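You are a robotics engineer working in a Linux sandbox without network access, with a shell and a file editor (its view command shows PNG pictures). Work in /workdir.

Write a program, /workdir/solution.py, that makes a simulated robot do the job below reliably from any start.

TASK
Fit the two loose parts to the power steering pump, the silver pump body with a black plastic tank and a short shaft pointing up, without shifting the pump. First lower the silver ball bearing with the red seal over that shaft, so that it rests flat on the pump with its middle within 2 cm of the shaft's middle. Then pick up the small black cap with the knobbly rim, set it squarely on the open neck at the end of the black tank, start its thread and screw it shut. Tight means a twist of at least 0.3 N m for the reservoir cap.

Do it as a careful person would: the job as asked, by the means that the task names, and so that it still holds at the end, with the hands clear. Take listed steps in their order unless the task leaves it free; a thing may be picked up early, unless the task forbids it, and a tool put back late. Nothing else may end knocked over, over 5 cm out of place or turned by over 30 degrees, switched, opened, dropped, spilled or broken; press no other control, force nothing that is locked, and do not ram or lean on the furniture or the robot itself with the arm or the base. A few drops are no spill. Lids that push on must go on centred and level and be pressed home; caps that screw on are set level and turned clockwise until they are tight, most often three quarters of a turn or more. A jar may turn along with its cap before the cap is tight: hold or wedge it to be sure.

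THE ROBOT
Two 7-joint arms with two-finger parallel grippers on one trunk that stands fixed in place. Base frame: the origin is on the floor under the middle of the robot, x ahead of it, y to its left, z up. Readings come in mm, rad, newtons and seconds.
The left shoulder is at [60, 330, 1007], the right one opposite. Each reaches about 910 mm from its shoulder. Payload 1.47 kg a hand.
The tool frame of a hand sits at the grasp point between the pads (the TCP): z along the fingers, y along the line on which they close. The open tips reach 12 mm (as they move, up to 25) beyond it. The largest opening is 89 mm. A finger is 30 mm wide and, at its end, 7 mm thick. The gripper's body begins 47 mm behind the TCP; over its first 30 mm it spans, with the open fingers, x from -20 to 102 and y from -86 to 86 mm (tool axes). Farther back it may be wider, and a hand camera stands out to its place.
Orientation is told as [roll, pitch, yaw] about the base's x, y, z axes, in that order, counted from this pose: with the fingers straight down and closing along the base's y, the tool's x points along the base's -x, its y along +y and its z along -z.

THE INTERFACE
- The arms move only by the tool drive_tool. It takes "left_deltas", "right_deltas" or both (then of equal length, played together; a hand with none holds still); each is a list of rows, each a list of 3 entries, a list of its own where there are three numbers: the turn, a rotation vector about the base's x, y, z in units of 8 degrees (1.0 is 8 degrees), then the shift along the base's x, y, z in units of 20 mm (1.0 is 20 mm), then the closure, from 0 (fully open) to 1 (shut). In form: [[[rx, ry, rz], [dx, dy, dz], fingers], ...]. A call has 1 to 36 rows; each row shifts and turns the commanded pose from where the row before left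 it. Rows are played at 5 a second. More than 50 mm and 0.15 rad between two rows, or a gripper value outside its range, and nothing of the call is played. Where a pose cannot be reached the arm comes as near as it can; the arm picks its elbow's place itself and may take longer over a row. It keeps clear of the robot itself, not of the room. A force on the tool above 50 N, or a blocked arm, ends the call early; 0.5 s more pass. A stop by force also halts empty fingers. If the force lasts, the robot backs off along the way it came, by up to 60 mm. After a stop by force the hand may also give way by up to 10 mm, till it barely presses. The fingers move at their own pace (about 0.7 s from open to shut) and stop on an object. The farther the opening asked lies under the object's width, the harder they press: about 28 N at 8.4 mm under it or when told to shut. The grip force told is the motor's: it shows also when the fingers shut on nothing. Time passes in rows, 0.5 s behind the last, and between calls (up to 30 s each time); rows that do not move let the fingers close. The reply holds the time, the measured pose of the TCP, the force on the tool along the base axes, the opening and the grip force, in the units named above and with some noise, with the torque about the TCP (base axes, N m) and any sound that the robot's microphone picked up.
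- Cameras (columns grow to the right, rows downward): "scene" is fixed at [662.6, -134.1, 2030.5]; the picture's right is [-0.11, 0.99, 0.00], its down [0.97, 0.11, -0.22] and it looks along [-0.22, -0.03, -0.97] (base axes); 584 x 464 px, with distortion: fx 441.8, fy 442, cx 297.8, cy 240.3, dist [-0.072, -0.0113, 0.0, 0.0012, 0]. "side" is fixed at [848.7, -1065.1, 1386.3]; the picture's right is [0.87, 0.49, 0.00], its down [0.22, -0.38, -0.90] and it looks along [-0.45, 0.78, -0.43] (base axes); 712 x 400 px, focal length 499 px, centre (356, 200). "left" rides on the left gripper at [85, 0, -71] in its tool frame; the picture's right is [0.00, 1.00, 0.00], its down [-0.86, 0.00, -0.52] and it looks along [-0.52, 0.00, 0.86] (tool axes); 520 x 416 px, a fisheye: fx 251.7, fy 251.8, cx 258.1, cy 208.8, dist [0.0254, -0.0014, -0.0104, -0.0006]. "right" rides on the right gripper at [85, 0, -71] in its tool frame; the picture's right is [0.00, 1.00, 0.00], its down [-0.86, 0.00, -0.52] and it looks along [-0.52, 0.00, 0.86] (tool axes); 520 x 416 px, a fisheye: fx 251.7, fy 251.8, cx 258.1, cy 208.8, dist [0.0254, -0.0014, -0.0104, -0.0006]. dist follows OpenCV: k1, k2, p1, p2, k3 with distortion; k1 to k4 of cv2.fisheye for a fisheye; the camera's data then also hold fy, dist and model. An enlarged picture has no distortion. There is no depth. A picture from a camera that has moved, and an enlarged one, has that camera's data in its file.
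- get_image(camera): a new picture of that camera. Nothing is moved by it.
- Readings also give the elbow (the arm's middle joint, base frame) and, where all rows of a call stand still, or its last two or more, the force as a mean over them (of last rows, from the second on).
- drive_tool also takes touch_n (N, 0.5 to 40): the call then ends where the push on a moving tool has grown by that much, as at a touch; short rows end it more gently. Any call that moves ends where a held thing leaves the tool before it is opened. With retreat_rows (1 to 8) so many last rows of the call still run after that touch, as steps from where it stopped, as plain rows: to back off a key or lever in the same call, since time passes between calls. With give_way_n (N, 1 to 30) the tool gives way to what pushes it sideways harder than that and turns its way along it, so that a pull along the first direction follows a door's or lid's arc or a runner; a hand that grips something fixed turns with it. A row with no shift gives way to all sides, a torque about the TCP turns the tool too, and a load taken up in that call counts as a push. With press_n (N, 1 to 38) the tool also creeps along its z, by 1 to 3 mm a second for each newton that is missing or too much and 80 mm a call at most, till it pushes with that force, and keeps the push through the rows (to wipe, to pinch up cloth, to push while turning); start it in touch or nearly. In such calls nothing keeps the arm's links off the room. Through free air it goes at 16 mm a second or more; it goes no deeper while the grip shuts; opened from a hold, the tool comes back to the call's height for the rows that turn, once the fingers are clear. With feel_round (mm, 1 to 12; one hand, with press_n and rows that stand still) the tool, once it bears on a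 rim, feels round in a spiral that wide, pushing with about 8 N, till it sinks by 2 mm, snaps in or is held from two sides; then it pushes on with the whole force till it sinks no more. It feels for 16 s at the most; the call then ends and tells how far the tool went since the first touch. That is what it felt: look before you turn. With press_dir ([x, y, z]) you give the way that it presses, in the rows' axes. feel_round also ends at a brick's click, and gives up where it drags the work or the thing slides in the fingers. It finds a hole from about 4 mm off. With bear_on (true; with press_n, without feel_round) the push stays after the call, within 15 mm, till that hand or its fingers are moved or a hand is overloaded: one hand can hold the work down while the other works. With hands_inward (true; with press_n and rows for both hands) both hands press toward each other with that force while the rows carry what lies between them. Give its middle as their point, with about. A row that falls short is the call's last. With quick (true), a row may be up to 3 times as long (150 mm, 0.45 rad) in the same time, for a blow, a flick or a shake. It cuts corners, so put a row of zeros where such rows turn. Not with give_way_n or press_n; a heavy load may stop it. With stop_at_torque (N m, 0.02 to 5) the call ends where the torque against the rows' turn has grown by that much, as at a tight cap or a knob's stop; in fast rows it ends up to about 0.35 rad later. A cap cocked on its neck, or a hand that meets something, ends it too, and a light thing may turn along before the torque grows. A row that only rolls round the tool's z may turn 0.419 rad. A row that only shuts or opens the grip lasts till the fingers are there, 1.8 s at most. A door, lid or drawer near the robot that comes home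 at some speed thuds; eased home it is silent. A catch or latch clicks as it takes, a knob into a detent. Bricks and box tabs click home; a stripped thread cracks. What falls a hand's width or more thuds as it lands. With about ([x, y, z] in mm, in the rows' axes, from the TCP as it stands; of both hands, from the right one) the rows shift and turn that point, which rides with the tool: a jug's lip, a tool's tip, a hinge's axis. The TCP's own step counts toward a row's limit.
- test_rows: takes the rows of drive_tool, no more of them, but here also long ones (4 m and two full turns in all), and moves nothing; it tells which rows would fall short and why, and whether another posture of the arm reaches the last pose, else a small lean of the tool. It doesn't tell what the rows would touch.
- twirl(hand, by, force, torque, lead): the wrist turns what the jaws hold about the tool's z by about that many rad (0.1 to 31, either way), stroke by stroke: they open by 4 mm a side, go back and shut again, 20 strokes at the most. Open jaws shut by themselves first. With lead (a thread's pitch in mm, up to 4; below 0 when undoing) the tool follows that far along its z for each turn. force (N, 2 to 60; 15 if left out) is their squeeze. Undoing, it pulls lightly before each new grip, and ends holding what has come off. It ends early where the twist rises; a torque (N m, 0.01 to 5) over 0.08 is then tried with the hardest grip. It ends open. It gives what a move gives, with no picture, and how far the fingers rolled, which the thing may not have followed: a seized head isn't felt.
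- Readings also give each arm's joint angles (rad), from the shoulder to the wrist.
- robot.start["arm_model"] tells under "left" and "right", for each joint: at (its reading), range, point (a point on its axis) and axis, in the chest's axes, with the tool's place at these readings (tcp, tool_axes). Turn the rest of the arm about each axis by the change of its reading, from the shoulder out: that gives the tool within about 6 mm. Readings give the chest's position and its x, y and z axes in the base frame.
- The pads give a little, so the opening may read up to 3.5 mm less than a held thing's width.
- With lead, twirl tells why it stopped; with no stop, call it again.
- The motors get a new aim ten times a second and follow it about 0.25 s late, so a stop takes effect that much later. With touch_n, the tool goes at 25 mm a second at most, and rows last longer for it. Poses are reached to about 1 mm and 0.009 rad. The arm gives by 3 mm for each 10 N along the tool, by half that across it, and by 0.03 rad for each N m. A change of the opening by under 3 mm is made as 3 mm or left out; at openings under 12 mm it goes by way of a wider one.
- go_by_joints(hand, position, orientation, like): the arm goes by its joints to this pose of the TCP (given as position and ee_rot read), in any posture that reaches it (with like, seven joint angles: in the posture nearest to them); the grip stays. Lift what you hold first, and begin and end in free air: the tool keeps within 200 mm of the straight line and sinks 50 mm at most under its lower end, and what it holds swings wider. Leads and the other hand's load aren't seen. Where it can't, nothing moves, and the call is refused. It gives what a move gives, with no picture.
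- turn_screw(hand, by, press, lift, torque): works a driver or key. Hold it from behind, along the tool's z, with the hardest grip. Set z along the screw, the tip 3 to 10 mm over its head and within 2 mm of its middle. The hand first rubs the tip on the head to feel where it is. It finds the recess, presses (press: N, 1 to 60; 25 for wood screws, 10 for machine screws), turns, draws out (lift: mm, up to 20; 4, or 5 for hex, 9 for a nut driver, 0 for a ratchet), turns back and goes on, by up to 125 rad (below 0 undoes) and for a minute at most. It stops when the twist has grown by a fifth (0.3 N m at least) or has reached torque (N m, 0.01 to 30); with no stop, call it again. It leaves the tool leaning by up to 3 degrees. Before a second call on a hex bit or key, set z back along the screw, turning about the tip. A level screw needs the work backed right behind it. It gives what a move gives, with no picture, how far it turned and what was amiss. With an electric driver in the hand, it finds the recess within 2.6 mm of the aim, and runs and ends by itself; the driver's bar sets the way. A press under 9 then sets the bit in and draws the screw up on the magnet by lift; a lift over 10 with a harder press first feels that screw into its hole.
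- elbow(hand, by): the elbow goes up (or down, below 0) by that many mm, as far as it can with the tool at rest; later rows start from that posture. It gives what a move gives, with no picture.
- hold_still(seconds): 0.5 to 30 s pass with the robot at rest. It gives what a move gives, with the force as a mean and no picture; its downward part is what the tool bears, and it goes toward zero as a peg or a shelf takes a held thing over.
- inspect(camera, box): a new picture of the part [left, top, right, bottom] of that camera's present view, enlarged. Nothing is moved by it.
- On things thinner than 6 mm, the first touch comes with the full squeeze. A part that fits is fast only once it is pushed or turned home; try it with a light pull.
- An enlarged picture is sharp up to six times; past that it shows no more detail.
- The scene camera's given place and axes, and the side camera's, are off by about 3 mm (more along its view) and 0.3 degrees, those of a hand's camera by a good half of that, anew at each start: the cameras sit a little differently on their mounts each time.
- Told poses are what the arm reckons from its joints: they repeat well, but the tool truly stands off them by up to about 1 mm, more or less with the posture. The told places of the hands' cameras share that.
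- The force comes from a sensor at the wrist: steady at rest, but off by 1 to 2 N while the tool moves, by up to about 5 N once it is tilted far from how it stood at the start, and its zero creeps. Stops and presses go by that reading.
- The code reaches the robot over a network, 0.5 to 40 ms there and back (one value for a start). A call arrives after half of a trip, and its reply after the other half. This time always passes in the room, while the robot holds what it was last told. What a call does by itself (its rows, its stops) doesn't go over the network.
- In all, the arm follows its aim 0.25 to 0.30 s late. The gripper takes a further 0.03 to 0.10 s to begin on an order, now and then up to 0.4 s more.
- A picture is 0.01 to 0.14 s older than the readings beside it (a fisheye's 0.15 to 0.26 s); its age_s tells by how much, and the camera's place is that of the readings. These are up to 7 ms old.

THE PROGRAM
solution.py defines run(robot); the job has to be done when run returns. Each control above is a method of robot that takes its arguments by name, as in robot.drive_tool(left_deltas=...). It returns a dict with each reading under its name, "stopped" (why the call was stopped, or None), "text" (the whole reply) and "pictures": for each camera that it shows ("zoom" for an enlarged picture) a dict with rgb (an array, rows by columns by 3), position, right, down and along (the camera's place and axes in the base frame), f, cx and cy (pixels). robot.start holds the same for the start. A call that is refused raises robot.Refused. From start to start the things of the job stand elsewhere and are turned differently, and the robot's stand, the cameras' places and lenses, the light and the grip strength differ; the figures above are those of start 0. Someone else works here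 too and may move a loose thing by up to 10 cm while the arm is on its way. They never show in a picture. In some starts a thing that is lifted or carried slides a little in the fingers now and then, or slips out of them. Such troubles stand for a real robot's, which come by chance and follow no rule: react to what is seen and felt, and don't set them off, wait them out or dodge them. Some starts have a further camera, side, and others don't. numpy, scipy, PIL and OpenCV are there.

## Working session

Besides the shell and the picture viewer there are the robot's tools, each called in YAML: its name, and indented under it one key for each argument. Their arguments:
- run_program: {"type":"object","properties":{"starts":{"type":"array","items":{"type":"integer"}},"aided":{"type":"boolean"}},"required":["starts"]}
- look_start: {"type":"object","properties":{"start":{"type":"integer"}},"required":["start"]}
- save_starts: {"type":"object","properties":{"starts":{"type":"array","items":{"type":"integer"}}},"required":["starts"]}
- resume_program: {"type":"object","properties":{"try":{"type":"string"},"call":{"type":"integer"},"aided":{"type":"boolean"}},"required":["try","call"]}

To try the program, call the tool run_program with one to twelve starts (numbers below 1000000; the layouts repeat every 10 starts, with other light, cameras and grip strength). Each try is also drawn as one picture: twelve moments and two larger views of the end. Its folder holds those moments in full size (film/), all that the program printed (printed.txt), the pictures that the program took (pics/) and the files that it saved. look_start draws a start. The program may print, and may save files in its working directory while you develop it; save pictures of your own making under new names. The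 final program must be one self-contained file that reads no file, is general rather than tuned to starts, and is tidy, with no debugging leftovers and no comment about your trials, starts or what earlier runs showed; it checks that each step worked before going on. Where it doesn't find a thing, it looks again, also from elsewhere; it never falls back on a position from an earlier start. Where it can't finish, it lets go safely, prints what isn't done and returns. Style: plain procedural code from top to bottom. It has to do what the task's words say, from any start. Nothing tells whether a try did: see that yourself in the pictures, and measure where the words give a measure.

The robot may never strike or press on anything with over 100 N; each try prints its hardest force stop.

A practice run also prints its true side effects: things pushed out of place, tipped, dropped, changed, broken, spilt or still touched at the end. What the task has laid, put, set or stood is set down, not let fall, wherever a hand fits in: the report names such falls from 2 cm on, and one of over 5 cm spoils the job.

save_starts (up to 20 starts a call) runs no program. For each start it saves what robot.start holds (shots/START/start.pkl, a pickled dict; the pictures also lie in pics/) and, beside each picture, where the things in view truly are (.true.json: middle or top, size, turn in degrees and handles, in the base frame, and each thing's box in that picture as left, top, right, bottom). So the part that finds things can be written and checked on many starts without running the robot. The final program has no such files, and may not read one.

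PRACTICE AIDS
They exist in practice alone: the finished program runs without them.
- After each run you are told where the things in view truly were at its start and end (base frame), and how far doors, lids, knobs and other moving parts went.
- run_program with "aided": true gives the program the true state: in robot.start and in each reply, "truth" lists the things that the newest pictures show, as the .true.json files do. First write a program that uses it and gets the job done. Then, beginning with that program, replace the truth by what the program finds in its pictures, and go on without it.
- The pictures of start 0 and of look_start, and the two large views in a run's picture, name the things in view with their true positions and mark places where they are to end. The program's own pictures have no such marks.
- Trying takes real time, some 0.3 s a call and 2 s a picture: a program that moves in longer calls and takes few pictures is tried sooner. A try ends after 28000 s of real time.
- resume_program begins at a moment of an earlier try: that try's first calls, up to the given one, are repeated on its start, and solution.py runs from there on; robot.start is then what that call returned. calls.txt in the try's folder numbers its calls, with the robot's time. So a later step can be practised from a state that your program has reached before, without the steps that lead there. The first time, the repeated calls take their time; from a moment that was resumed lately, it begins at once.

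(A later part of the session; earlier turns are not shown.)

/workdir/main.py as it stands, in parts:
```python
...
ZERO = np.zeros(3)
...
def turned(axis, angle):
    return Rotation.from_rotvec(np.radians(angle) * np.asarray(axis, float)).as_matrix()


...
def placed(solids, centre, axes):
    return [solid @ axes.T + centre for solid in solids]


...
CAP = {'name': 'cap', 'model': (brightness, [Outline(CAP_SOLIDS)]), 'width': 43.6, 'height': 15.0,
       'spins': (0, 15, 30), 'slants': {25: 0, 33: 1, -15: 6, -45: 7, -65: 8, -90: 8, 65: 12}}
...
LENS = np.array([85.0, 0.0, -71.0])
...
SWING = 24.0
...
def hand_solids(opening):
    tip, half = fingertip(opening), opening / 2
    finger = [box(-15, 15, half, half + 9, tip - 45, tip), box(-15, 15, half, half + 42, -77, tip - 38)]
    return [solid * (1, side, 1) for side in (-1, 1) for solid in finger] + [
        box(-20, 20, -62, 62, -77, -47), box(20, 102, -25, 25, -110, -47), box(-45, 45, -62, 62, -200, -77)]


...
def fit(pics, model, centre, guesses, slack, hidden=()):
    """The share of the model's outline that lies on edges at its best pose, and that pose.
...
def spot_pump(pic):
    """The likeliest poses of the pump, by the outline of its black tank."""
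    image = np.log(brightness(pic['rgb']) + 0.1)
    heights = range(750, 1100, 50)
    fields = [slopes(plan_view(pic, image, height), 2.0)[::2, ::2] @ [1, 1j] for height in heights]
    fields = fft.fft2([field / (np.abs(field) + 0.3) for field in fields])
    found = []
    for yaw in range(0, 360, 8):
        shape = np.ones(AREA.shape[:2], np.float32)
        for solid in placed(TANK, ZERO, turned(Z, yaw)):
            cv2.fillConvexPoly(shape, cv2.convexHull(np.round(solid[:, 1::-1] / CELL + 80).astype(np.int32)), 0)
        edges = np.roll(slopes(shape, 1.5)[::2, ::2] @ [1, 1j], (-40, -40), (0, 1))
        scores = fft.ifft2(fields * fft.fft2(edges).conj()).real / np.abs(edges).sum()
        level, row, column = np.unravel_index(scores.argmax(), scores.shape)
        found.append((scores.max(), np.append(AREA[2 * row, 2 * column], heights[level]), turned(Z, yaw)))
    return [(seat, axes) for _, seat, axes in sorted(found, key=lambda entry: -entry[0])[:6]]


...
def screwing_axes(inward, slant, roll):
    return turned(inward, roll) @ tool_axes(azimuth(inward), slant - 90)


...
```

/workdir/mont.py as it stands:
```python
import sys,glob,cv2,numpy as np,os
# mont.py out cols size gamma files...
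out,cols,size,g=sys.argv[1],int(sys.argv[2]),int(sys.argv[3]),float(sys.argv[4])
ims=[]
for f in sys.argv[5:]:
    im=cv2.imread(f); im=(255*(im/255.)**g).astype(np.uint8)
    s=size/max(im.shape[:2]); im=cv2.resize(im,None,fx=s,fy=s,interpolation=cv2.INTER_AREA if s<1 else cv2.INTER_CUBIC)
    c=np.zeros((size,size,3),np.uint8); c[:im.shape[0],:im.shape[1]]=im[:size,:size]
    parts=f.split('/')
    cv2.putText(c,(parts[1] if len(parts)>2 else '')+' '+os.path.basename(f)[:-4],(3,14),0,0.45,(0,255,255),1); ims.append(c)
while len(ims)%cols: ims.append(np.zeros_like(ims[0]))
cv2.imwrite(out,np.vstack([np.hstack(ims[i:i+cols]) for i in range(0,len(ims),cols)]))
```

```bash
cd /workdir; cat lastfit.sh; ./lastfit.sh runs/057_*; cat dev.py; python summ.py 057 | cut -c1-220
```

```text
#!/bin/bash
fs=""; for d in "$@"; do fs="$fs $(ls $d/pics/*zoom.png | tail -1)"; done
python mont.py v/m1.png 5 240 0.6 $fs


# ======== development wrapper (not part of the final program)
import re as _re, sys as _sys, time as _time, functools as _ft
np.set_printoptions(suppress=True, precision=1, linewidth=200)
_log = open('log.txt', 'w'); _depth = [0]; _T = {'t': 0}; _n = [0]
def _say(*a): print('  ' * _depth[0], *a, file=_log, flush=True)
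def _short(v):
    if isinstance(v, np.ndarray): return str(v[:, 2].round(2).tolist()) if v.shape == (3, 3) else str(v) if v.size <= 3 else '[..]'
    if isinstance(v, (tuple, list)): return '(' + ', '.join(_short(x) for x in v[:5]) + ')'
    if isinstance(v, dict): return v.get('name', '{}')
    if isinstance(v, (float, np.floating)): return f'{v:.2f}'
    return str(v) if isinstance(v, (str, int, bool, np.bool_, type(None))) else '_'
def _trace(name, quiet=False):
    f = globals()[name]
    def g(*a, **k):
        if not quiet: _say(f'{_T["t"]:.0f}s #{_n[0]}', name, *[s for s in map(_short, a) if s not in ('_', '{}')])
        _depth[0] += 1
        try: r = f(*a, **k)
        finally: _depth[0] -= 1
        if r is not None: _say(' ' + name, '->', _short(r))
        return r
    globals()[name] = g
for _name in 'find_pump calibrate measure_neck examine find_part pick_up set_down lower_onto_shaft bearing_is_on steady_pump start_thread tighten cap_on_neck'.split(): _trace(_name)
for _name in 'spot_cap spot_bearing plan_grip measure_hold'.split(): _trace(_name, True)
_twist = twist; _tw = []
def twist(hand, inward):
    r = _twist(hand, inward); _tw.append(round(r, 2)); return r
_tighten = tighten
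def tighten(*a):
    _tw.clear(); r = _tighten(*a); _say('twists', _tw); return r
_park = park
def park(robot, hand):
    n = _n[0]; _park(robot, hand)
    if _n[0] > n: _say('parked', hand, known[hand + '_joint angles'], known[hand + '_elbow'])
_find_part = find_part
def find_part(robot, part, *a):
    try: return _find_part(robot, part, *a)
    finally:
        t = _T.get('reservoir cap' if part is CAP else 'sealed ball bearing')
        if t: _say('TRUE', {k: v for k, v in t.items() if k not in ('name', 'box', 'handles')})
_fit = fit; _k = [0]
def fit(pics, model, centre, guesses, slack, hidden=()):
    t = _time.time(); r = _fit(pics, model, centre, guesses, slack, hidden)
    if pics[0].get('dist') is None:
        _k[0] += 1; ims = []
        for pic in pics:
            im = (255 * (pic['rgb'] / 255.) ** 0.65).astype(np.uint8).copy()
            P, n, _ = shown_edges(pic, model[1], r[1], r[2], 1 - cv2.dilate(silhouette(pic, hidden), np.ones((9, 9), np.uint8)).astype(np.float32))
            for u, v in project(pic, P): cv2.circle(im, (int(u * 16), int(v * 16)), 14, (0, 255, 0), -1, cv2.LINE_AA, 4)
            ims.append(cv2.resize(im, (400, 400), interpolation=cv2.INTER_AREA))
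        cv2.imwrite(f'fit{_k[0]:02d}.jpg', np.hstack(ims)[:, :, ::-1])
        _say(f'fit{_k[0]:02d} {r[0]:.2f}', _sys._getframe(1).f_code.co_name + ('B' if model is BEARING['model'] else 'C' if model is CAP['model'] else 'E' if model is EARS_MODEL else '+' if known.get('bearing on') and model is SHAFT_MODEL else ''), r[1], 'moved', r[1] - centre, _short(r[2]), f'{_time.time() - t:.1f}s')
    return r
def _resumed(start):
    cam = dict(f=251.7, fy=251.8, cx=258.1, cy=208.8, dist=[0.0254, -0.0014, -0.0104, -0.0006], model='fisheye', rgb=np.zeros((416, 520, 3), np.uint8))
    return dict(start, pictures={'left': cam, 'right': cam})
def _setup(robot, seat, left=(0, 0, 0), right=(0, 0, 0), on=False):
    known.clear(); known['failed grips'] = []; note(robot.start); note(robot.hold_still(seconds=0.5))
    known['left shoulder'] = np.array([60., 330, 1007]); known['right shoulder'] = np.array([60., -330, 1007]); known['bearing on'] = on
    note_pump(np.array(seat, float), np.eye(3)); known['left lens error'] = np.array(left, float); known['right lens error'] = np.array(right, float)
class _Spy:
    def __init__(self, robot): self.r = robot; self.start = robot.start if 'left' in (robot.start.get('pictures') or {}) and 'scene' in robot.start['pictures'] else _resumed(robot.start); self.Refused = robot.Refused
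    def __getattr__(self, name):
        def call(**k):
            if 'BEFORE' in globals(): BEFORE(self.r, name, k)
            r = getattr(self.r, name)(**k); _n[0] += 1; _T['t'] = r.get('time_s', _T['t'])
            if r.get('truth'): _T.update({t['name']: t for t in r['truth']})
            h = 'left' if 'left_deltas' in k else 'right'
            extra = [l[:260] for l in r['text'].split('\n') if not _re.match(r'(time_s|(left|right)(_| joints allow)|chest|hardest|stops so)', l)] if name == 'drive_tool' else []
            opts = {o: v for o, v in k.items() if 'deltas' not in o}
            if name == 'drive_tool' and (extra or opts or VERBOSE):
                _say('.', _n[0], h, opts, r[h + '_position'], 'F', r[h + '_force'], 'T', r[h + '_torque'], 'op', r[h + '_opening'], extra)
            if name == 'drive_tool': _T['q' + h] = np.maximum(_T.get('q' + h, 0), np.abs(r[h + '_joint angles']))
            if 'HOOK' in globals(): HOOK(self.r, name, k, r)
            return r
        return call
VERBOSE = False
_run = run
def run(robot):
    _run(_Spy(robot)); _say('lens', known.get('left lens error'), known.get('right lens error'), 'qmax', _T.get('qleft'), _T.get('qright'))
057_start73 FP#0 Pb-15#23 !pick_up Pb-15#32 Pc25#68 started tw27:0.95 | low [0.01, 0.49, 0.51] Done
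057_start74 FP#0 Pb-15#23 Pc25#59 started tw31:0.76 | low [0.48, 0.51, 0.59] Done
057_start75 FP#0 Pb-15#23 !pick_up Pb-15#32 Pc25#68 started tw28:0.67 | low [0.01, 0.49, 0.52] Done
057_start77 FP#0 Pb-15#23 Pc25#59 started tw30:0.74 | low [0.47, 0.47, 0.58] Done
057_start78 FP#0 Pb-15#23 Pc25#59 started tw29:0.69 | low [0.47, 0.52, 0.59] Done
057_start79 FP#0 Pb-15#23 SLIP !bearing_is_on FP#36 Pb-15#49 Pc25#85 SLIP slipped Pc25#113 started tw29:0.63 | low [0.04, 0.04, 0.47] Done
057_start81 FP#0 Pb-15#23 Pc25#59 started tw27:0.65 | low [0.47, 0.53, 0.6] Done
057_start83 FP#0 Pb-15#23 !pick_up Pb-15#32 SLIP !bearing_is_on FP#45 Pb-15#58 SLIP !bearing_is_on FP#71 Pb-15#84 Pc25#120 started tw27:0.80 | low [0.01, 0.01, 0.03] Done
057_start84 FP#0 Pb-15#23 SLIP !bearing_is_on FP#36 Pb15#49 SLIP !pick_up Pb-15#63 Pc25#99 slipped SD#120 Pc25#142 started tw27:0.73 | low [0.0, 0.0, 0.0] Done
057_start91 FP#0 Pb-15#23 SLIP !bearing_is_on FP#36 Pb-15#49 Pc25#85 started tw29:0.61 | low [0.08, 0.51, 0.53] Done
057_start93 FP#0 Pb-15#22 Pc25#59 started tw28:0.74 | low [0.0, 0.14, 0.26] Done
057_start94 FP#0 Pb-15#23 !pick_up Pb-15#32 Pc25#68 started tw28:0.67 | low [0.02, 0.44, 0.47] Done
```

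View /workdir/v/m1.png

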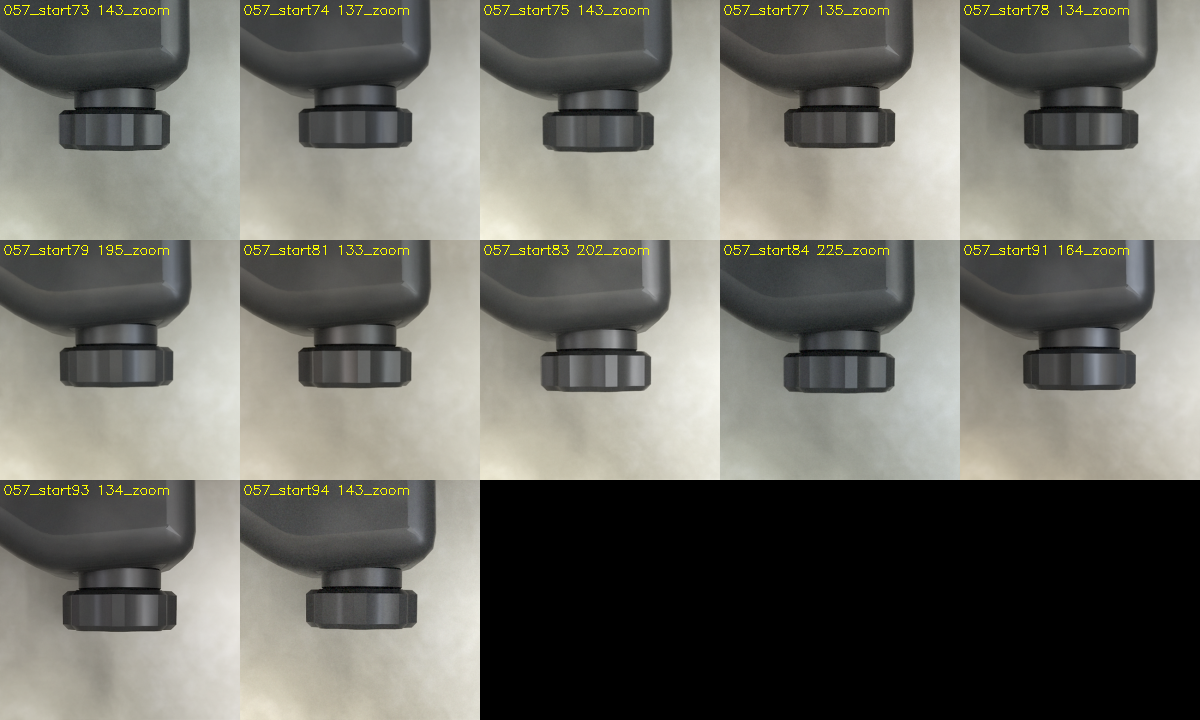

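```bash
cd /workdir; grep -n "start_thread" runs/057_start84/log.txt; awk '/start_thread/{f=1} f{print}' runs/057_start84/log.txt | head -50 | cut -c1-250; sed -n 100,125p runs/057_start84/calls.txt | cut -c1-220
```

```text
108: 172s #106 start_thread left ([ 6.1  0.  21. ], 25) [650.1  99.6 903.1] [-0. -1.  0.]
122:  start_thread -> (slipped, ([-15.1   0.   15. ], 23.17))
145: 249s #149 start_thread left ([ 6.1  0.  21. ], 25) [650.3  99.8 903.4] [-0. -1.  0.]
150:  start_thread -> (started, ([ 4.6 -0.  20.9], 25.61))
 172s #106 start_thread left ([ 6.1  0.  21. ], 25) [650.1  99.6 903.1] [-0. -1.  0.]
     fit41 0.79 measure_holdC [650.8 152.5 902.2] moved [ 0.1  0.6 -0.7] [0.01, -1.0, 0.02] 0.1s
    measure_hold -> ([ 5.4 -0.  20.7], 26.08)
   . 112 left {'touch_n': 6} [652.3, 127.2, 906.7] F [0.9, 3.4, -0.2] T [-0.21, 0.06, -0.03] op 42.2 []
   . 113 left {'stop_at_torque': 0.3} [648.2, 127.9, 906.9] F [0.9, 3.0, -0.7] T [-0.25, 0.05, -0.19] op 42.2 []
   . 117 left {'touch_n': 8} [652.3, 147.2, 906.5] F [1.0, 3.3, 0.0] T [-0.16, 0.05, -0.02] op 42.2 []
     fit42 0.38 measure_holdC [642.2 166.5 889.7] moved [ -8.1  14.2 -13.7] [-0.04, -1.0, -0.04] 0.1s
     fit43 0.22 measure_holdC [645.3 171.5 894.3] moved [-5.  19.2 -9.1] [-0.08, -0.95, -0.31] 0.1s
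     fit44 0.28 measure_holdC [649.6 167.  894.1] moved [-0.7 14.7 -9.3] [0.18, -0.94, 0.29] 0.1s
     fit45 0.17 measure_holdC [642.2 171.1 888.9] moved [ -8.1  18.8 -14.5] [-0.32, -0.82, -0.48] 0.1s
     fit46 0.36 measure_holdC [645.1 163.8 888.1] moved [ -5.2  11.5 -15.2] [0.25, -0.85, 0.47] 0.1s
     fit47 0.16 measure_holdC [640.7 169.4 885.7] moved [ -9.6  17.1 -17.7] [-0.4, -0.35, -0.85] 0.1s
     fit48 0.38 measure_holdC [648.4 170.6 897.2] moved [-1.9 18.3 -6.2] [0.36, -0.7, 0.62] 0.1s
    measure_hold -> ([-15.1   0.   15. ], 23.17)
  start_thread -> (slipped, ([-15.1   0.   15. ], 23.17))
 194s #120 set_down left cap ([-15.1   0.   15. ], 23.17) [650.9 269.6 903.1] (-90.29) False
   . 122 left {'touch_n': 2.5} [650.0, 249.6, 887.9] F [0.6, -0.6, 0.5] T [0.05, 0.1, 0.04] op 42.2 ["stopped in row 9 (left hand): the force on the tool changed by as much as was asked; the commanded pose now lies on the row's line, as far along as 
 205s #125 find_part cap [649.7 269.1 930. ] left
   parked left [-0.003, -0.705, 0.005, 2.084, 0.0, 1.583, 0.002] [-90.0, 329.1, 1264.0]
   parked right [-0.017, -0.698, 0.007, 2.075, 0.01, 1.59, -0.017] [-88.0, -326.9, 1265.1]
    spot_cap -> ([ 267.5 -384.6  866. ], [437.9   0.7 866. ], [ 490.3 -125.5  866. ], [655.8 278.4 866. ])
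   216s #130 examine left cap [655.8 278.4 866. ]
     fit49 0.94 examineC [651.1 277.4 867. ] moved [-4.6 -1.   1. ] [-0.0, 0.0, -1.0] 0.1s
    examine -> ([651.1 277.4 867. ], [-0.0, 0.0, -1.0])
  find_part -> ([651.1 277.4 867. ], [-0.0, 0.0, -1.0])
  plan_grip -> (left, [-0.05, 0.42, -0.91], ([ 6.1  0.  21. ], 25))
 220s #133 steady_pump right
   . 135 right {'touch_n': 3} [719.4, 0.7, 960.6] F [0.0, -0.2, 0.4] T [-0.01, 0.04, 0.02] op 0.0 ["stopped in row 10 (right hand): the force on the tool changed by as much as was asked; the commanded pose now lies on the row's line, as far along as 
   . 136 right {'press_n': 20, 'press_dir': [0, 0, -1], 'bear_on': True} [719.2, 0.6, 960.6] F [-7.7, -5.1, 19.8] T [-0.13, 0.36, 0.06] op 0.0 []
  steady_pump -> True
 231s #136 measure_neck left
   fit50 0.70 measure_neck [650.3  99.8 903.4] moved [-0.1  0.9  1.4] [-0.01, -1.0, 0.0] 0.2s
  measure_neck -> ([650.3  99.8 903.4], [-0. -1.  0.])
 238s #142 pick_up left cap [651.1 277.4 867. ] [-0.05, 0.42, -0.91] ([ 6.1  0.  21. ], 25)
   fit51 0.56 straddleC [650.8 276.9 866.7] moved [-0.3 -0.5 -0.3] [0.0, 0.0, -1.0] 0.1s
   . 147 left {'touch_n': 5} [651.1, 273.6, 888.1] F [0.8, -0.6, 0.8] T [0.04, 0.1, 0.03] op 58.9 []
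  pick_up -> True
 249s #149 start_thread left ([ 6.1  0.  21. ], 25) [650.3  99.8 903.4] [-0. -1.  0.]
     fit52 0.77 measure_holdC [649.3 152.8 901.7] moved [-0.2  0.7 -1.3] [0.01, -1.0, 0.01] 0.1s
    measure_hold -> ([ 4.6 -0.  20.9], 25.61)
   . 155 left {'touch_n': 6} [653.0, 129.3, 907.3] F [0.4, 6.4, -0.6] T [-0.26, 0.09, -0.08] op 44.2 []
   . 156 left {'stop_at_torque': 0.3} [649.3, 128.9, 907.5] F [1.1, 5.8, -2.2] T [-0.33, 0.08, -0.26] op 44.2 []
  start_thread -> (started, ([ 4.6 -0.  20.9], 25.61))
 264s #159 tighten left [651.1 108.  903. ] [-0. -1.  0.]
  tighten -> True
 twists [0.07, 0.08, 0.09, 0.12, 0.09, 0.1, 0.09, 0.08, 0.08, 0.09, 0.08, 0.1, 0.15, 0.16, 0.15, 0.25, 0.28, 0.26, 0.04, 0.06, 0.34, 0.39, 0.41, 0.41, 0.81, 0.8, 0.07]
 294s #190 cap_on_neck left [650.3  99.8 903.4] [-0. -1.  0.]
   fit53 0.72 cap_on_neckC [651.6 108.3 903.7] moved [1.3 1.1 0.3] [-0.0, -1.0, -0.04] 0.2s
  cap_on_neck -> [651.6 108.3 903.7]
 parked left [-0.569, -0.75, 0.3, 2.065, 0.26, 1.635, -0.291] [-68.8, 229.0, 1255.1]
100 165.8 s drive_tool
101 166.8 s hold_still
102 166.8 s inspect
103 167.9 s drive_tool
104 169.8 s drive_tool
105 171.3 s drive_tool
106 172.4 s drive_tool
107 175.8 s drive_tool
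108 176.8 s hold_still
109 176.8 s inspect
110 178.3 s drive_tool
111 179.4 s drive_tool
112 180.7 s drive_tool
113 184.3 s drive_tool
114 185.6 s drive_tool
115 186.6 s hold_still
116 189.6 s drive_tool
117 191.7 s drive_tool
118 192.7 s drive_tool
119 193.7 s hold_still
120 193.7 s inspect
121 198.2 s drive_tool
122 200.4 s drive_tool
123 202.3 s drive_tool
124 203.2 s drive_tool
125 204.6 s drive_tool
```

```bash
cd /workdir; ls runs/057_start84/ runs/057_start84/pics | head -120; cat mont.py
```

```text
runs/057_start84/:
calls.txt
film
film.png
fit01.jpg
fit02.jpg
fit03.jpg
fit04.jpg
fit05.jpg
fit06.jpg
fit07.jpg
fit08.jpg
fit09.jpg
fit10.jpg
fit11.jpg
fit12.jpg
fit13.jpg
fit14.jpg
fit15.jpg
fit16.jpg
fit17.jpg
fit18.jpg
fit19.jpg
fit20.jpg
fit21.jpg
fit22.jpg
fit23.jpg
fit24.jpg
fit25.jpg
fit26.jpg
fit27.jpg
fit28.jpg
fit29.jpg
fit30.jpg
fit31.jpg
fit32.jpg
fit33.jpg
fit34.jpg
fit35.jpg
fit36.jpg
fit37.jpg
fit38.jpg
fit39.jpg
fit40.jpg
fit41.jpg
fit42.jpg
fit43.jpg
fit44.jpg
fit45.jpg
fit46.jpg
fit47.jpg
fit48.jpg
fit49.jpg
fit50.jpg
fit51.jpg
fit52.jpg
fit53.jpg
log.txt
pics
printed.txt
solution.py

runs/057_start84/pics:
000_left.json
000_left.png
000_right.json
000_right.png
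000_scene.json
000_scene.png
000_side.json
000_side.png
005_scene.json
005_scene.png
009_zoom.json
009_zoom.png
014_zoom.json
014_zoom.png
019_zoom.json
019_zoom.png
023_zoom.json
023_zoom.png
027_scene.json
027_scene.png
030_zoom.json
030_zoom.png
034_zoom.json
034_zoom.png
041_zoom.json
041_zoom.png
046_zoom.json
046_zoom.png
048_scene.json
048_scene.png
052_zoom.json
052_zoom.png
055_zoom.json
055_zoom.png
058_scene.json
058_scene.png
061_zoom.json
061_zoom.png
065_zoom.json
065_zoom.png
075_scene.json
075_scene.png
078_zoom.json
078_zoom.png
082_zoom.json
082_zoom.png
089_zoom.json
089_zoom.png
092_zoom.json
092_zoom.png
101_zoom.json
101_zoom.png
104_zoom.json
104_zoom.png
107_scene.json
107_scene.png
110_zoom.json
import sys,glob,cv2,numpy as np,os
# mont.py out cols size gamma files...
out,cols,size,g=sys.argv[1],int(sys.argv[2]),int(sys.argv[3]),float(sys.argv[4])
ims=[]
for f in sys.argv[5:]:
    im=cv2.imread(f); im=(255*(im/255.)**g).astype(np.uint8)
    s=size/max(im.shape[:2]); im=cv2.resize(im,None,fx=s,fy=s,interpolation=cv2.INTER_AREA if s<1 else cv2.INTER_CUBIC)
    c=np.zeros((size,size,3),np.uint8); c[:im.shape[0],:im.shape[1]]=im[:size,:size]
    parts=f.split('/')
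    cv2.putText(c,(parts[1] if len(parts)>2 else '')+' '+os.path.basename(f)[:-4],(3,14),0,0.45,(0,255,255),1); ims.append(c)
while len(ims)%cols: ims.append(np.zeros_like(ims[0]))
cv2.imwrite(out,np.vstack([np.hstack(ims[i:i+cols]) for i in range(0,len(ims),cols)]))
```

```bash
cd /workdir; ls runs/057_start84/pics | grep json | tail -16 | tr '\n' ' '; tail -1 runs/057_start84/log.txt | cut -c1-200; cat runs/057_start84/pics/$(ls runs/057_start84/pics | grep zoom.json | tail -8 | head -1); python mont.py v/m1.png 4 330 0.6 $(ls runs/057_start84/pics/*zoom.png | tail -8)
```

```text
101_zoom.json 104_zoom.json 107_scene.json 110_zoom.json 118_zoom.json 121_zoom.json 125_zoom.json 133_zoom.json 145_zoom.json 157_scene.json 160_zoom.json 167_zoom.json 170_zoom.json 174_zoom.json 181_zoom.json 225_zoom.json  lens [ 1.6 -0.1  0.9] [ 1.4  0.1 -0.4] qmax [0.7 0.9 0.8 2.2 1.1 1.6 2.6] [1.  0.8 0.6 2.3 0.7 1.7 1.9]
{"position": [695.5, 201.9, 1003.5], "right": [-0.9159, 0.0069, 0.4012], "down": [-0.2186, 0.8299, -0.5134], "along": [-0.3365, -0.5579, -0.7586], "f": 666.5, "cx": 261.9, "cy": 130.8, "age_s": 0.204}
```

View /workdir/v/m1.png

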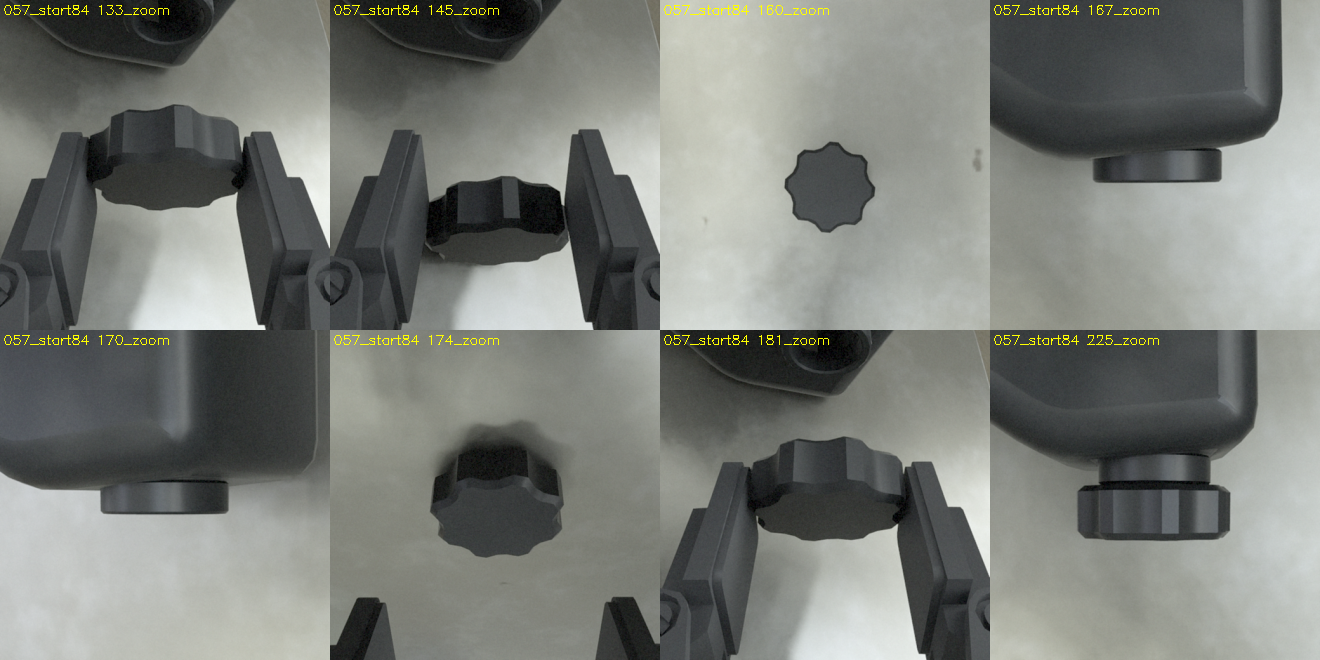

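```bash
cd /workdir; cat > t22.py <<'E'
import json, numpy as np, cv2
from main import *
np.set_printoptions(suppress=True, precision=1)
def load(p):
    d = json.load(open(p + '.json')); d['rgb'] = cv2.imread(p + '.png')[:, :, ::-1].copy(); return d
pic = load('runs/057_start84/pics/145_zoom'); ref = load('runs/057_start84/pics/133_zoom')
from scipy.spatial.transform import Rotation as R
# tool pose: screwing axes at the stand-off place
inward = np.array([-0.005, -1, 0]); axes = screwing_axes(inward, 26.08, -SWING)
tcp = np.array(pic['position']) - axes @ LENS
pic['position'] = np.array(pic['position']) + axes @ [1.6, -.1, .9]
hidden = placed(hand_solids(42.2)[:4], tcp, axes)
hold = np.array([5.4, 0, 20.7]), 26.08
for slide in (ZERO, -15 * X, 15 * X, -15 * Z, 15 * Z):
    for pivot in (0, -20, 20):
        guesses = [axes @ turned(Y, hold[1] + pivot) @ turned(Z, spin) for spin in CAP['spins']]
        share, centre, lying = fit([pic], CAP['model'], tcp + axes @ (hold[0] + slide), guesses, (8, 8, 8, 12, 12, 30), hidden)
        at, face = axes.T @ (centre - tcp), axes.T @ lying[:, 2]
        print(slide, pivot, round(share, 2), at, round(np.degrees(np.arctan2(face[0], face[2])), 1))
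E
python t22.py; python mont.py v/m1.png 2 500 1 runs/057_start84/fit41.jpg runs/057_start84/fit42.jpg
```

```text
[0. 0. 0.] 0 0.27 [-14.8  -0.   12.5] 18.9
[0. 0. 0.] -20 0.21 [-12.4   1.3   7.7] 9.4
[0. 0. 0.] 20 0.25 [-8.7 -3.2 10.3] 45.3
[-15.  -0.  -0.] 0 0.69 [-20.7   0.2  19.9] 22.8
[-15.  -0.  -0.] -20 0.23 [-18.9   1.5  14.1] 7.3
[-15.  -0.  -0.] 20 0.36 [-25.1   1.7  30.2] 39.1
[15.  0.  0.] 0 0.3 [6.4 1.1 0.7] 23.1
[15.  0.  0.] -20 0.26 [ 8.8 -6.5  0.5] 16.5
[15.  0.  0.] 20 0.25 [ 2.7 13.9  7.3] 39.7
[ -0.  -0. -15.] 0 0.24 [-11.1   1.6   8.9] 19.0
[ -0.  -0. -15.] -20 0.17 [ 5.3  0.1 -9.9] 16.9
[ -0.  -0. -15.] 20 0.35 [ 9.7 -5.6 -2.7] 45.3
[ 0.  0. 15.] 0 0.22 [-12.  -18.9  20.6] 23.4
[ 0.  0. 15.] -20 0.12 [-0.4 15.7 18.5] 18.2
[ 0.  0. 15.] 20 0.32 [-13.1  21.1  19.2] 39.9
```

View /workdir/v/m1.png

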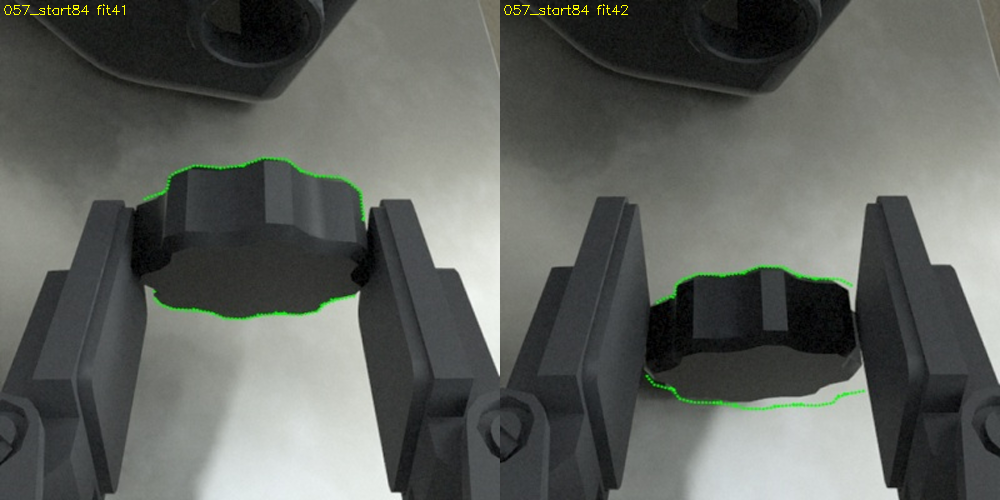

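```bash
cd /workdir; python - <<'E'
s = open('main.py').read()
old = """    found = []
    for pivot in (0, -20, 20, -45, 45, -70, 70):
        guesses = [axes @ turned(Y, hold[1] + pivot) @ turned(Z, spin) for spin in part['spins']]
        share, centre, lying = fit([pic], part['model'], tcp + axes @ hold[0], guesses, (8, 8, 8, 12, 12, 30), hidden)
"""
new = """    pivots = [(angle, ZERO) for angle in (0, -20, 20, -45, 45, -70, 70)]
    slides = [(0, 16 * way) for way in (-X, X, Z)]
    found = []
    for pivot, slide in pivots + slides:
        place = tcp + axes @ (hold[0] + slide)
        guesses = [axes @ turned(Y, hold[1] + pivot) @ turned(Z, spin) for spin in part['spins']]
        share, centre, lying = fit([pic], part['model'], place, guesses, (8, 8, 8, 12, 12, 30), hidden)
"""
assert old in s
open('main.py', 'w').write(s.replace(old, new))
E
cat main.py dev.py > solution.py; python -m pyflakes main.py; awk 'length>120' main.py | wc -l
```

```text
0
python3.13: No module named pyflakes
```

run_program:
  starts: [84,79]
  aided: true

```text
start 84: the program ran to its end; ended at 262 s after 164 calls; force stops 0; side effects: none; picture: runs/058_start84/film.png
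truly, at the start (base frame, mm): sealed ball bearing middle [711.0, -177.0, 868.0], turned 26.0 degrees; power steering pump middle [696.0, -6.0, 900.0], turned 0.0 degrees; pump shaft middle [674.0, -73.0, 953.0], turned to 0.0 degrees (shut 0.0, open 360.0)
truly, at the end (base frame, mm): sealed ball bearing middle [677.0, -75.0, 948.0], turned 26.0 degrees; power steering pump middle [699.0, -10.0, 900.0], turned 0.0 degrees
truly, parts that move: pump shaft turns from 0 (shut) to 360 (open) degrees: 0 at the start, 0 to 0 on the way, -0 at the end
Done: the bearing rests on the pump round the shaft, and the cap is tight.

start 79: the program ran to its end; ended at 177 s after 114 calls; force stops 0; side effects: none; picture: runs/058_start79/film.png
truly, at the start (base frame, mm): sealed ball bearing middle [713.0, -416.0, 868.0], turned -170.0 degrees; power steering pump middle [746.0, -6.0, 900.0], turned 0.0 degrees
truly, at the end (base frame, mm): sealed ball bearing middle [724.0, -72.0, 948.0], turned -173.0 degrees; power steering pump middle [746.0, -6.0, 900.0], turned 0.0 degrees
truly, parts that move: pump shaft turns from 0 (shut) to 360 (open) degrees: 0 at the start, 0 to 0 on the way, 0 at the end
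Done: the bearing rests on the pump round the shaft, and the cap is tight.
```

```bash
cd /workdir; python summ.py 058 | cut -c1-220; cut -c1-230 runs/058_start84/log.txt
```

```text
058_start79 FP#0 Pb-15#23 Pc25#59 started tw28:0.55 | low [0.48, 0.48, 0.59] Done
058_start84 FP#0 Pb-15#23 Pc25#59 SLIP slipped Pc-15#82 SD#89 Pc25#110 started tw27:0.69 | low [0.0, 0.11, 0.13] Done
 0s #0 find_pump
   parked left [0.005, -0.7, -0.002, 2.08, -0.002, 1.587, 0.01] [-88.0, 331.0, 1265.1]
   parked right [0.117, -0.703, -0.065, 2.082, -0.052, 1.587, 0.059] [-88.1, -351.0, 1263.9]
   fit01 0.50 fit_tank [674.4 -74.2 935.2] moved [-5.3 -4.7 -7.1] [0.0, 0.0, 1.0] 0.1s
   parked right [0.103, -0.695, -0.054, 2.07, -0.049, 1.597, 0.052] [-86.0, -347.9, 1266.0]
   22s #7 calibrate left
     fit02 0.90 calibrate [673.2 280.  995.3] moved [-0.1  2.   0.2] [0.01, -0.42, -0.91] 0.1s
   parked left [0.089, -0.707, -0.049, 2.08, -0.037, 1.588, 0.044] [-89.0, 346.0, 1263.9]
   30s #11 calibrate right
     fit03 0.91 calibrate [ 673.6 -318.1  993.7] moved [ 0.3 -1.4 -0.9] [-0.0, 0.42, -0.91] 0.1s
   fit04 0.83 measure_shaft [674.  -73.5 937.7] moved [-0.3  0.7  2.6] [0.0, 0.0, 1.0] 0.2s
 38s #17 find_part bearing [674.  -73.5 937.7]
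   parked right [-0.002, -0.709, 0.003, 2.082, -0.002, 1.592, -0.002] [-91.0, -328.8, 1263.9]
    spot_bearing -> ([ 717.  -171.   865.7])
   44s #20 examine right bearing [ 717.  -171.   865.7]
     fit05 0.75 examineB [ 710.7 -178.1  865.9] moved [-6.3 -7.1  0.1] [-0.0, -0.0, -1.0] 0.1s
    examine -> ([ 710.7 -178.1  865.9], [-0.0, -0.0, -1.0])
  find_part -> ([ 710.7 -178.1  865.9], [-0.0, -0.0, -1.0])
 TRUE {'centre': [711.0, -177.0, 868.0], 'size': [62.0, 62.0, 16.0], 'yaw': 26.0, 'tilt': 0, 'foot_top_z': [860.0, 876.0]}
  plan_grip -> (right, [0.13, 0.22, -0.97], ([-3.2  0.  16.8], -15))
 49s #23 pick_up right bearing [ 710.7 -178.1  865.9] [0.13, 0.22, -0.97] ([-3.2  0.  16.8], -15)
   fit06 0.60 straddleB [ 710.9 -178.   866.1] moved [0.1 0.1 0.2] [-0.01, -0.02, -1.0] 0.2s
   . 28 right {'touch_n': 5} [710.2, -178.3, 883.0] F [0.3, 0.3, -0.1] T [-0.03, 0.06, 0.01] op 76.8 []
  pick_up -> True
 59s #30 lower_onto_shaft right ([-3.2  0.  16.8], -15)
     fit07 0.55 measure_holdB [ 710.5 -178.2  887.1] moved [-0.9 -0.9 -0.5] [-0.03, -0.04, -1.0] 0.2s
     fit08 0.56 measure_holdB [ 710.5 -178.2  887.1] moved [-0.9 -0.9 -0.6] [-0.03, -0.04, -1.0] 0.2s
    measure_hold -> ([-4.5 -0.  17. ], -17.81)
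     fit09 0.53 measure_holdB [673.8 -73.5 985.2] moved [0.2 0.2 0.5] [0.0, 0.01, -1.0] 0.2s
     fit10 0.54 measure_holdB [673.8 -73.6 985.1] moved [0.1 0.2 0.4] [0.0, 0.01, -1.0] 0.1s
     fit11 0.40 measure_holdB [674.1 -73.  984.8] moved [0.4 0.7 0.1] [0.03, 0.04, -1.0] 0.1s
     fit12 0.36 measure_holdB [672.  -76.7 985.4] moved [-1.7 -3.   0.7] [-0.39, -0.68, -0.62] 0.1s
     fit13 0.13 measure_holdB [678.2 -65.7 971.2] moved [  4.5   8.1 -13.5] [0.34, 0.61, -0.72] 0.1s
     fit14 0.45 measure_holdB [672.  -76.7 987.1] moved [-1.7 -3.   2.4] [-0.45, -0.78, -0.43] 0.1s
     fit15 0.00 measure_holdB [673.6 -73.7 984.7] moved [0. 0. 0.] [0.47, 0.81, -0.34] 0.1s
     fit16 0.54 measure_holdB [673.8 -73.5 985.1] moved [ 7.8 13.4  5.3] [0.0, 0.01, -1.0] 0.1s
     fit17 0.53 measure_holdB [673.8 -73.5 985.2] moved [ -7.5 -12.9  -4.4] [0.0, 0.01, -1.0] 0.1s
     fit18 0.53 measure_holdB [673.8 -73.5 985.1] moved [-2.3 -4.  15.7] [0.0, 0.01, -1.0] 0.1s
    measure_hold -> ([-4.2  0.  16.7], -17.45)
   . 37 right {'touch_n': 4} [674.0, -74.3, 963.1] F [0.5, 0.0, -1.2] T [-0.02, 0.09, 0.03] op 62.1 ["stopped in row 11 (right hand): the force on the tool changed by as much as was asked; the commanded pose now lies on the row's 
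 72s #39 bearing_is_on right
   fit19 0.74 bearing_is_onB [675.4 -73.  945.4] moved [ 1.3  0.6 -0.4] [0.04, 0.03, -1.0] 0.2s
   fit20 0.52 measure_shaft+ [673.8 -73.6 937.9] moved [-0.2 -0.   0.1] [0.0, 0.0, 1.0] 0.1s
   fit21 0.78 measure_shaftE [673.8 -73.6 937.9] moved [-0.2 -0.   0.1] [0.0, 0.0, 1.0] 0.1s
  bearing_is_on -> True
 78s #45 find_part cap [650.7 269.1 901.8] left
   parked right [-0.061, -0.702, 0.033, 2.075, 0.03, 1.593, -0.031] [-89.1, -319.0, 1264.9]
    spot_cap -> ([ 267.4 -384.6  865.9], [436.6   1.9 865.9], [625.4 270.1 865.9])
   82s #47 examine left cap [625.4 270.1 865.9]
     fit22 0.94 examineC [620.6 270.2 867. ] moved [-4.7  0.1  1.1] [0.0, 0.0, -1.0] 0.2s
    examine -> ([620.6 270.2 867. ], [0.0, 0.0, -1.0])
  find_part -> ([620.6 270.2 867. ], [0.0, 0.0, -1.0])
 TRUE {'centre': [620.0, 270.0, 867.0], 'size': [44.0, 44.0, 15.0], 'yaw': -90.0, 'tilt': 0, 'foot_top_z': [860.0, 875.0]}
  plan_grip -> (left, [-0.05, 0.42, -0.91], ([ 6.1  0.  21. ], 25))
 85s #50 steady_pump right
   . 52 right {'touch_n': 3} [719.3, 0.3, 960.5] F [-0.1, -0.4, 0.0] T [0.02, -0.01, 0.02] op 0.0 ["stopped in row 9 (right hand): the force on the tool changed by as much as was asked; the commanded pose now lies on the row's lin
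   . 53 right {'press_n': 20, 'press_dir': [0, 0, -1], 'bear_on': True} [719.1, 0.4, 960.4] F [-7.9, -4.6, 20.0] T [-0.2, 0.28, 0.01] op 0.0 []
  steady_pump -> True
 96s #53 measure_neck left
   fit23 0.85 measure_neck [650.   99.4 903.3] moved [-0.2  0.3  1.5] [0.0, -1.0, 0.0] 0.3s
  measure_neck -> ([650.   99.4 903.3], [ 0. -1.  0.])
 104s #59 pick_up left cap [620.6 270.2 867. ] [-0.05, 0.42, -0.91] ([ 6.1  0.  21. ], 25)
   fit24 0.59 straddleC [620.5 269.3 866.5] moved [-0.2 -0.9 -0.5] [0.0, -0.0, -1.0] 0.2s
   . 64 left {'touch_n': 5} [620.8, 266.1, 888.2] F [0.4, -0.6, 0.8] T [0.05, 0.07, 0.02] op 58.9 []
  pick_up -> True
 113s #66 start_thread left ([ 6.1  0.  21. ], 25) [650.   99.4 903.3] [ 0. -1.  0.]
     fit25 0.79 measure_holdC [648.8 150.8 901. ] moved [-0.7 -1.3 -2. ] [0.02, -1.0, -0.0] 0.2s
    measure_hold -> ([ 4.8 -0.  23.1], 25.25)
   . 70 left {} [652.5, 143.1, 907.7] F [1.3, 3.3, -0.3] T [-0.22, 0.06, -0.03] op 0.0 ['stopped in row 3 (left hand): the held thing left the tool; the commanded pose is now the measured one']
  start_thread -> (slipped, ([ 4.8 -0.  23.1], 25.25))
 122s #72 cap_on_neck left [650.   99.4 903.3] [ 0. -1.  0.]
   fit26 0.11 cap_on_neckC [640.5 118.6 903.4] moved [-9.4 11.7  0.1] [-0.03, -1.0, 0.01] 0.3s
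 126s #75 find_part cap [653.6 132.6 911.5] left
   parked left [-0.358, -0.726, 0.188, 2.08, 0.166, 1.6, -0.185] [-83.1, 266.0, 1260.2]
   parked right [-0.045, -0.695, 0.024, 2.072, 0.024, 1.592, -0.021] [-86.9, -322.0, 1266.0]
    spot_cap -> ([ 267.3 -386.2  865.9], [435.1   3.7 865.9], [640.3 125.2 865.9])
   136s #79 examine left cap [640.3 125.2 865.9]
     fit27 0.96 examineC [636.3 115.2 867. ] moved [ -4.  -10.1   1.1] [0.0, 0.0, -1.0] 0.2s
    examine -> ([636.3 115.2 867. ], [0.0, 0.0, -1.0])
  find_part -> ([636.3 115.2 867. ], [0.0, 0.0, -1.0])
 TRUE {'centre': [636.0, 115.0, 867.0], 'size': [44.0, 44.0, 15.0], 'yaw': -96.0, 'tilt': 0, 'foot_top_z': [860.0, 875.0]}
  plan_grip -> (left, [0.07, -0.25, -0.97], ([-3.3  0.  20.4], -15))
 141s #82 pick_up left cap [636.3 115.2 867. ] [0.07, -0.25, -0.97] ([-3.3  0.  20.4], -15)
   fit28 0.96 straddleC [636.  114.4 867. ] moved [-0.3 -0.8  0.1] [0.0, 0.0, -1.0] 0.3s
   . 87 left {'touch_n': 5} [636.0, 115.9, 887.3] F [-0.2, 0.7, -0.1] T [-0.11, -0.02, 0.0] op 58.9 []
  pick_up -> True
 152s #89 set_down left cap ([-3.3  0.  20.4], -15) [650.7 269.1 901.8] (-90.19) False
   . 91 left {'touch_n': 2.5} [652.6, 270.3, 899.5] F [-0.1, 1.0, 0.0] T [-0.16, -0.04, 0.01] op 44.2 ["stopped in row 5 (left hand): the force on the tool changed by as much as was asked; the commanded pose now lies on the row's 
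 161s #94 find_part cap [651.5 267.9 929. ] left
   parked left [-0.002, -0.707, 0.002, 2.086, 0.002, 1.583, 0.003] [-90.0, 330.0, 1263.9]
    spot_cap -> ([ 267.2 -384.5  865.9], [435.1   3.7 865.9], [657.  274.5 865.9], [766.4 -16.8 865.9])
   167s #98 examine left cap [657.  274.5 865.9]
     fit29 0.94 examineC [653.3 273.5 866.8] moved [-3.7 -1.   1. ] [0.0, -0.0, -1.0] 0.2s
    examine -> ([653.3 273.5 866.8], [0.0, -0.0, -1.0])
  find_part -> ([653.3 273.5 866.8], [0.0, -0.0, -1.0])
 TRUE {'centre': [653.0, 273.0, 867.0], 'size': [44.0, 44.0, 15.0], 'yaw': -112.0, 'tilt': 0, 'foot_top_z': [860.0, 875.0]}
  plan_grip -> (left, [-0.14, 0.4, -0.91], ([ 6.1  0.  21. ], 25))
 172s #101 steady_pump right
   . 103 right {'touch_n': 3} [718.8, 0.4, 960.8] F [0.2, -0.4, 0.3] T [0.01, 0.04, 0.04] op 0.0 ["stopped in row 10 (right hand): the force on the tool changed by as much as was asked; the commanded pose now lies on the row's lin
   . 104 right {'press_n': 20, 'press_dir': [0, 0, -1], 'bear_on': True} [718.7, 0.4, 960.8] F [-7.4, -4.9, 20.2] T [-0.14, 0.38, 0.06] op 0.0 []
  steady_pump -> True
 183s #104 measure_neck left
   fit30 0.93 measure_neck [652.1  95.2 902.6] moved [ 2.  -3.9  0.7] [0.02, -1.0, 0.0] 0.4s
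  measure_neck -> ([652.1  95.2 902.6], [ 0. -1.  0.])
 190s #110 pick_up left cap [653.3 273.5 866.8] [-0.14, 0.4, -0.91] ([ 6.1  0.  21. ], 25)
   fit31 0.58 straddleC [653.2 272.7 866.4] moved [-0.1 -0.8 -0.5] [-0.0, 0.01, -1.0] 0.4s
   . 115 left {'touch_n': 5} [655.0, 270.0, 887.1] F [0.6, -0.4, 0.8] T [0.02, 0.07, 0.03] op 58.2 []
  pick_up -> True
 202s #117 start_thread left ([ 6.1  0.  21. ], 25) [652.1  95.2 902.6] [ 0. -1.  0.]
     fit32 0.79 measure_holdC [651.7 148.9 901.8] moved [-0.1  0.3 -0.8] [0.03, -1.0, 0.0] 0.3s
    measure_hold -> ([ 5.3 -0.  21. ], 25.34)
   . 123 left {'touch_n': 6} [653.5, 125.0, 906.8] F [-1.1, 4.8, 1.3] T [-0.22, 0.09, -0.05] op 44.2 ["stopped in row 4 (left hand): the force on the tool changed by as much as was asked; the commanded pose now lies on the row's l
   . 124 left {'stop_at_torque': 0.3} [650.2, 124.6, 906.8] F [2.2, 0.2, 1.1] T [-0.32, 0.07, -0.23] op 44.2 []
  start_thread -> (started, ([ 5.3 -0.  21. ], 25.34))
 217s #127 tighten left [652.2 103.4 902.9] [ 0. -1.  0.]
  tighten -> True
 twists [0.07, 0.11, 0.09, 0.12, 0.12, 0.08, 0.1, 0.1, 0.11, 0.11, 0.1, 0.11, 0.14, 0.18, 0.2, 0.21, 0.28, 0.27, 0.04, 0.05, 0.36, 0.41, 0.42, 0.4, 0.77, 0.75, 0.06]
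 248s #158 cap_on_neck left [652.1  95.2 902.6] [ 0. -1.  0.]
   fit33 0.71 cap_on_neckC [652.5 103.5 902.5] moved [ 0.5  0.7 -0.1] [0.01, -1.0, -0.02] 0.2s
  cap_on_neck -> [652.5 103.5 902.5]
 parked left [-0.614, -0.766, 0.316, 2.068, 0.278, 1.642, -0.318] [-67.0, 220.1, 1253.0]
 parked right [-0.03, -0.7, 0.016, 2.08, 0.012, 1.587, -0.019] [-89.1, -324.9, 1265.0]
 lens [ 1.8 -0.1  1.1] [ 1.6 -0.3 -0.2] qmax [0.9 0.9 0.9 2.2 0.9 1.7 2.6] [0.9 0.8 0.6 2.3 0.7 1.7 1.9]
```

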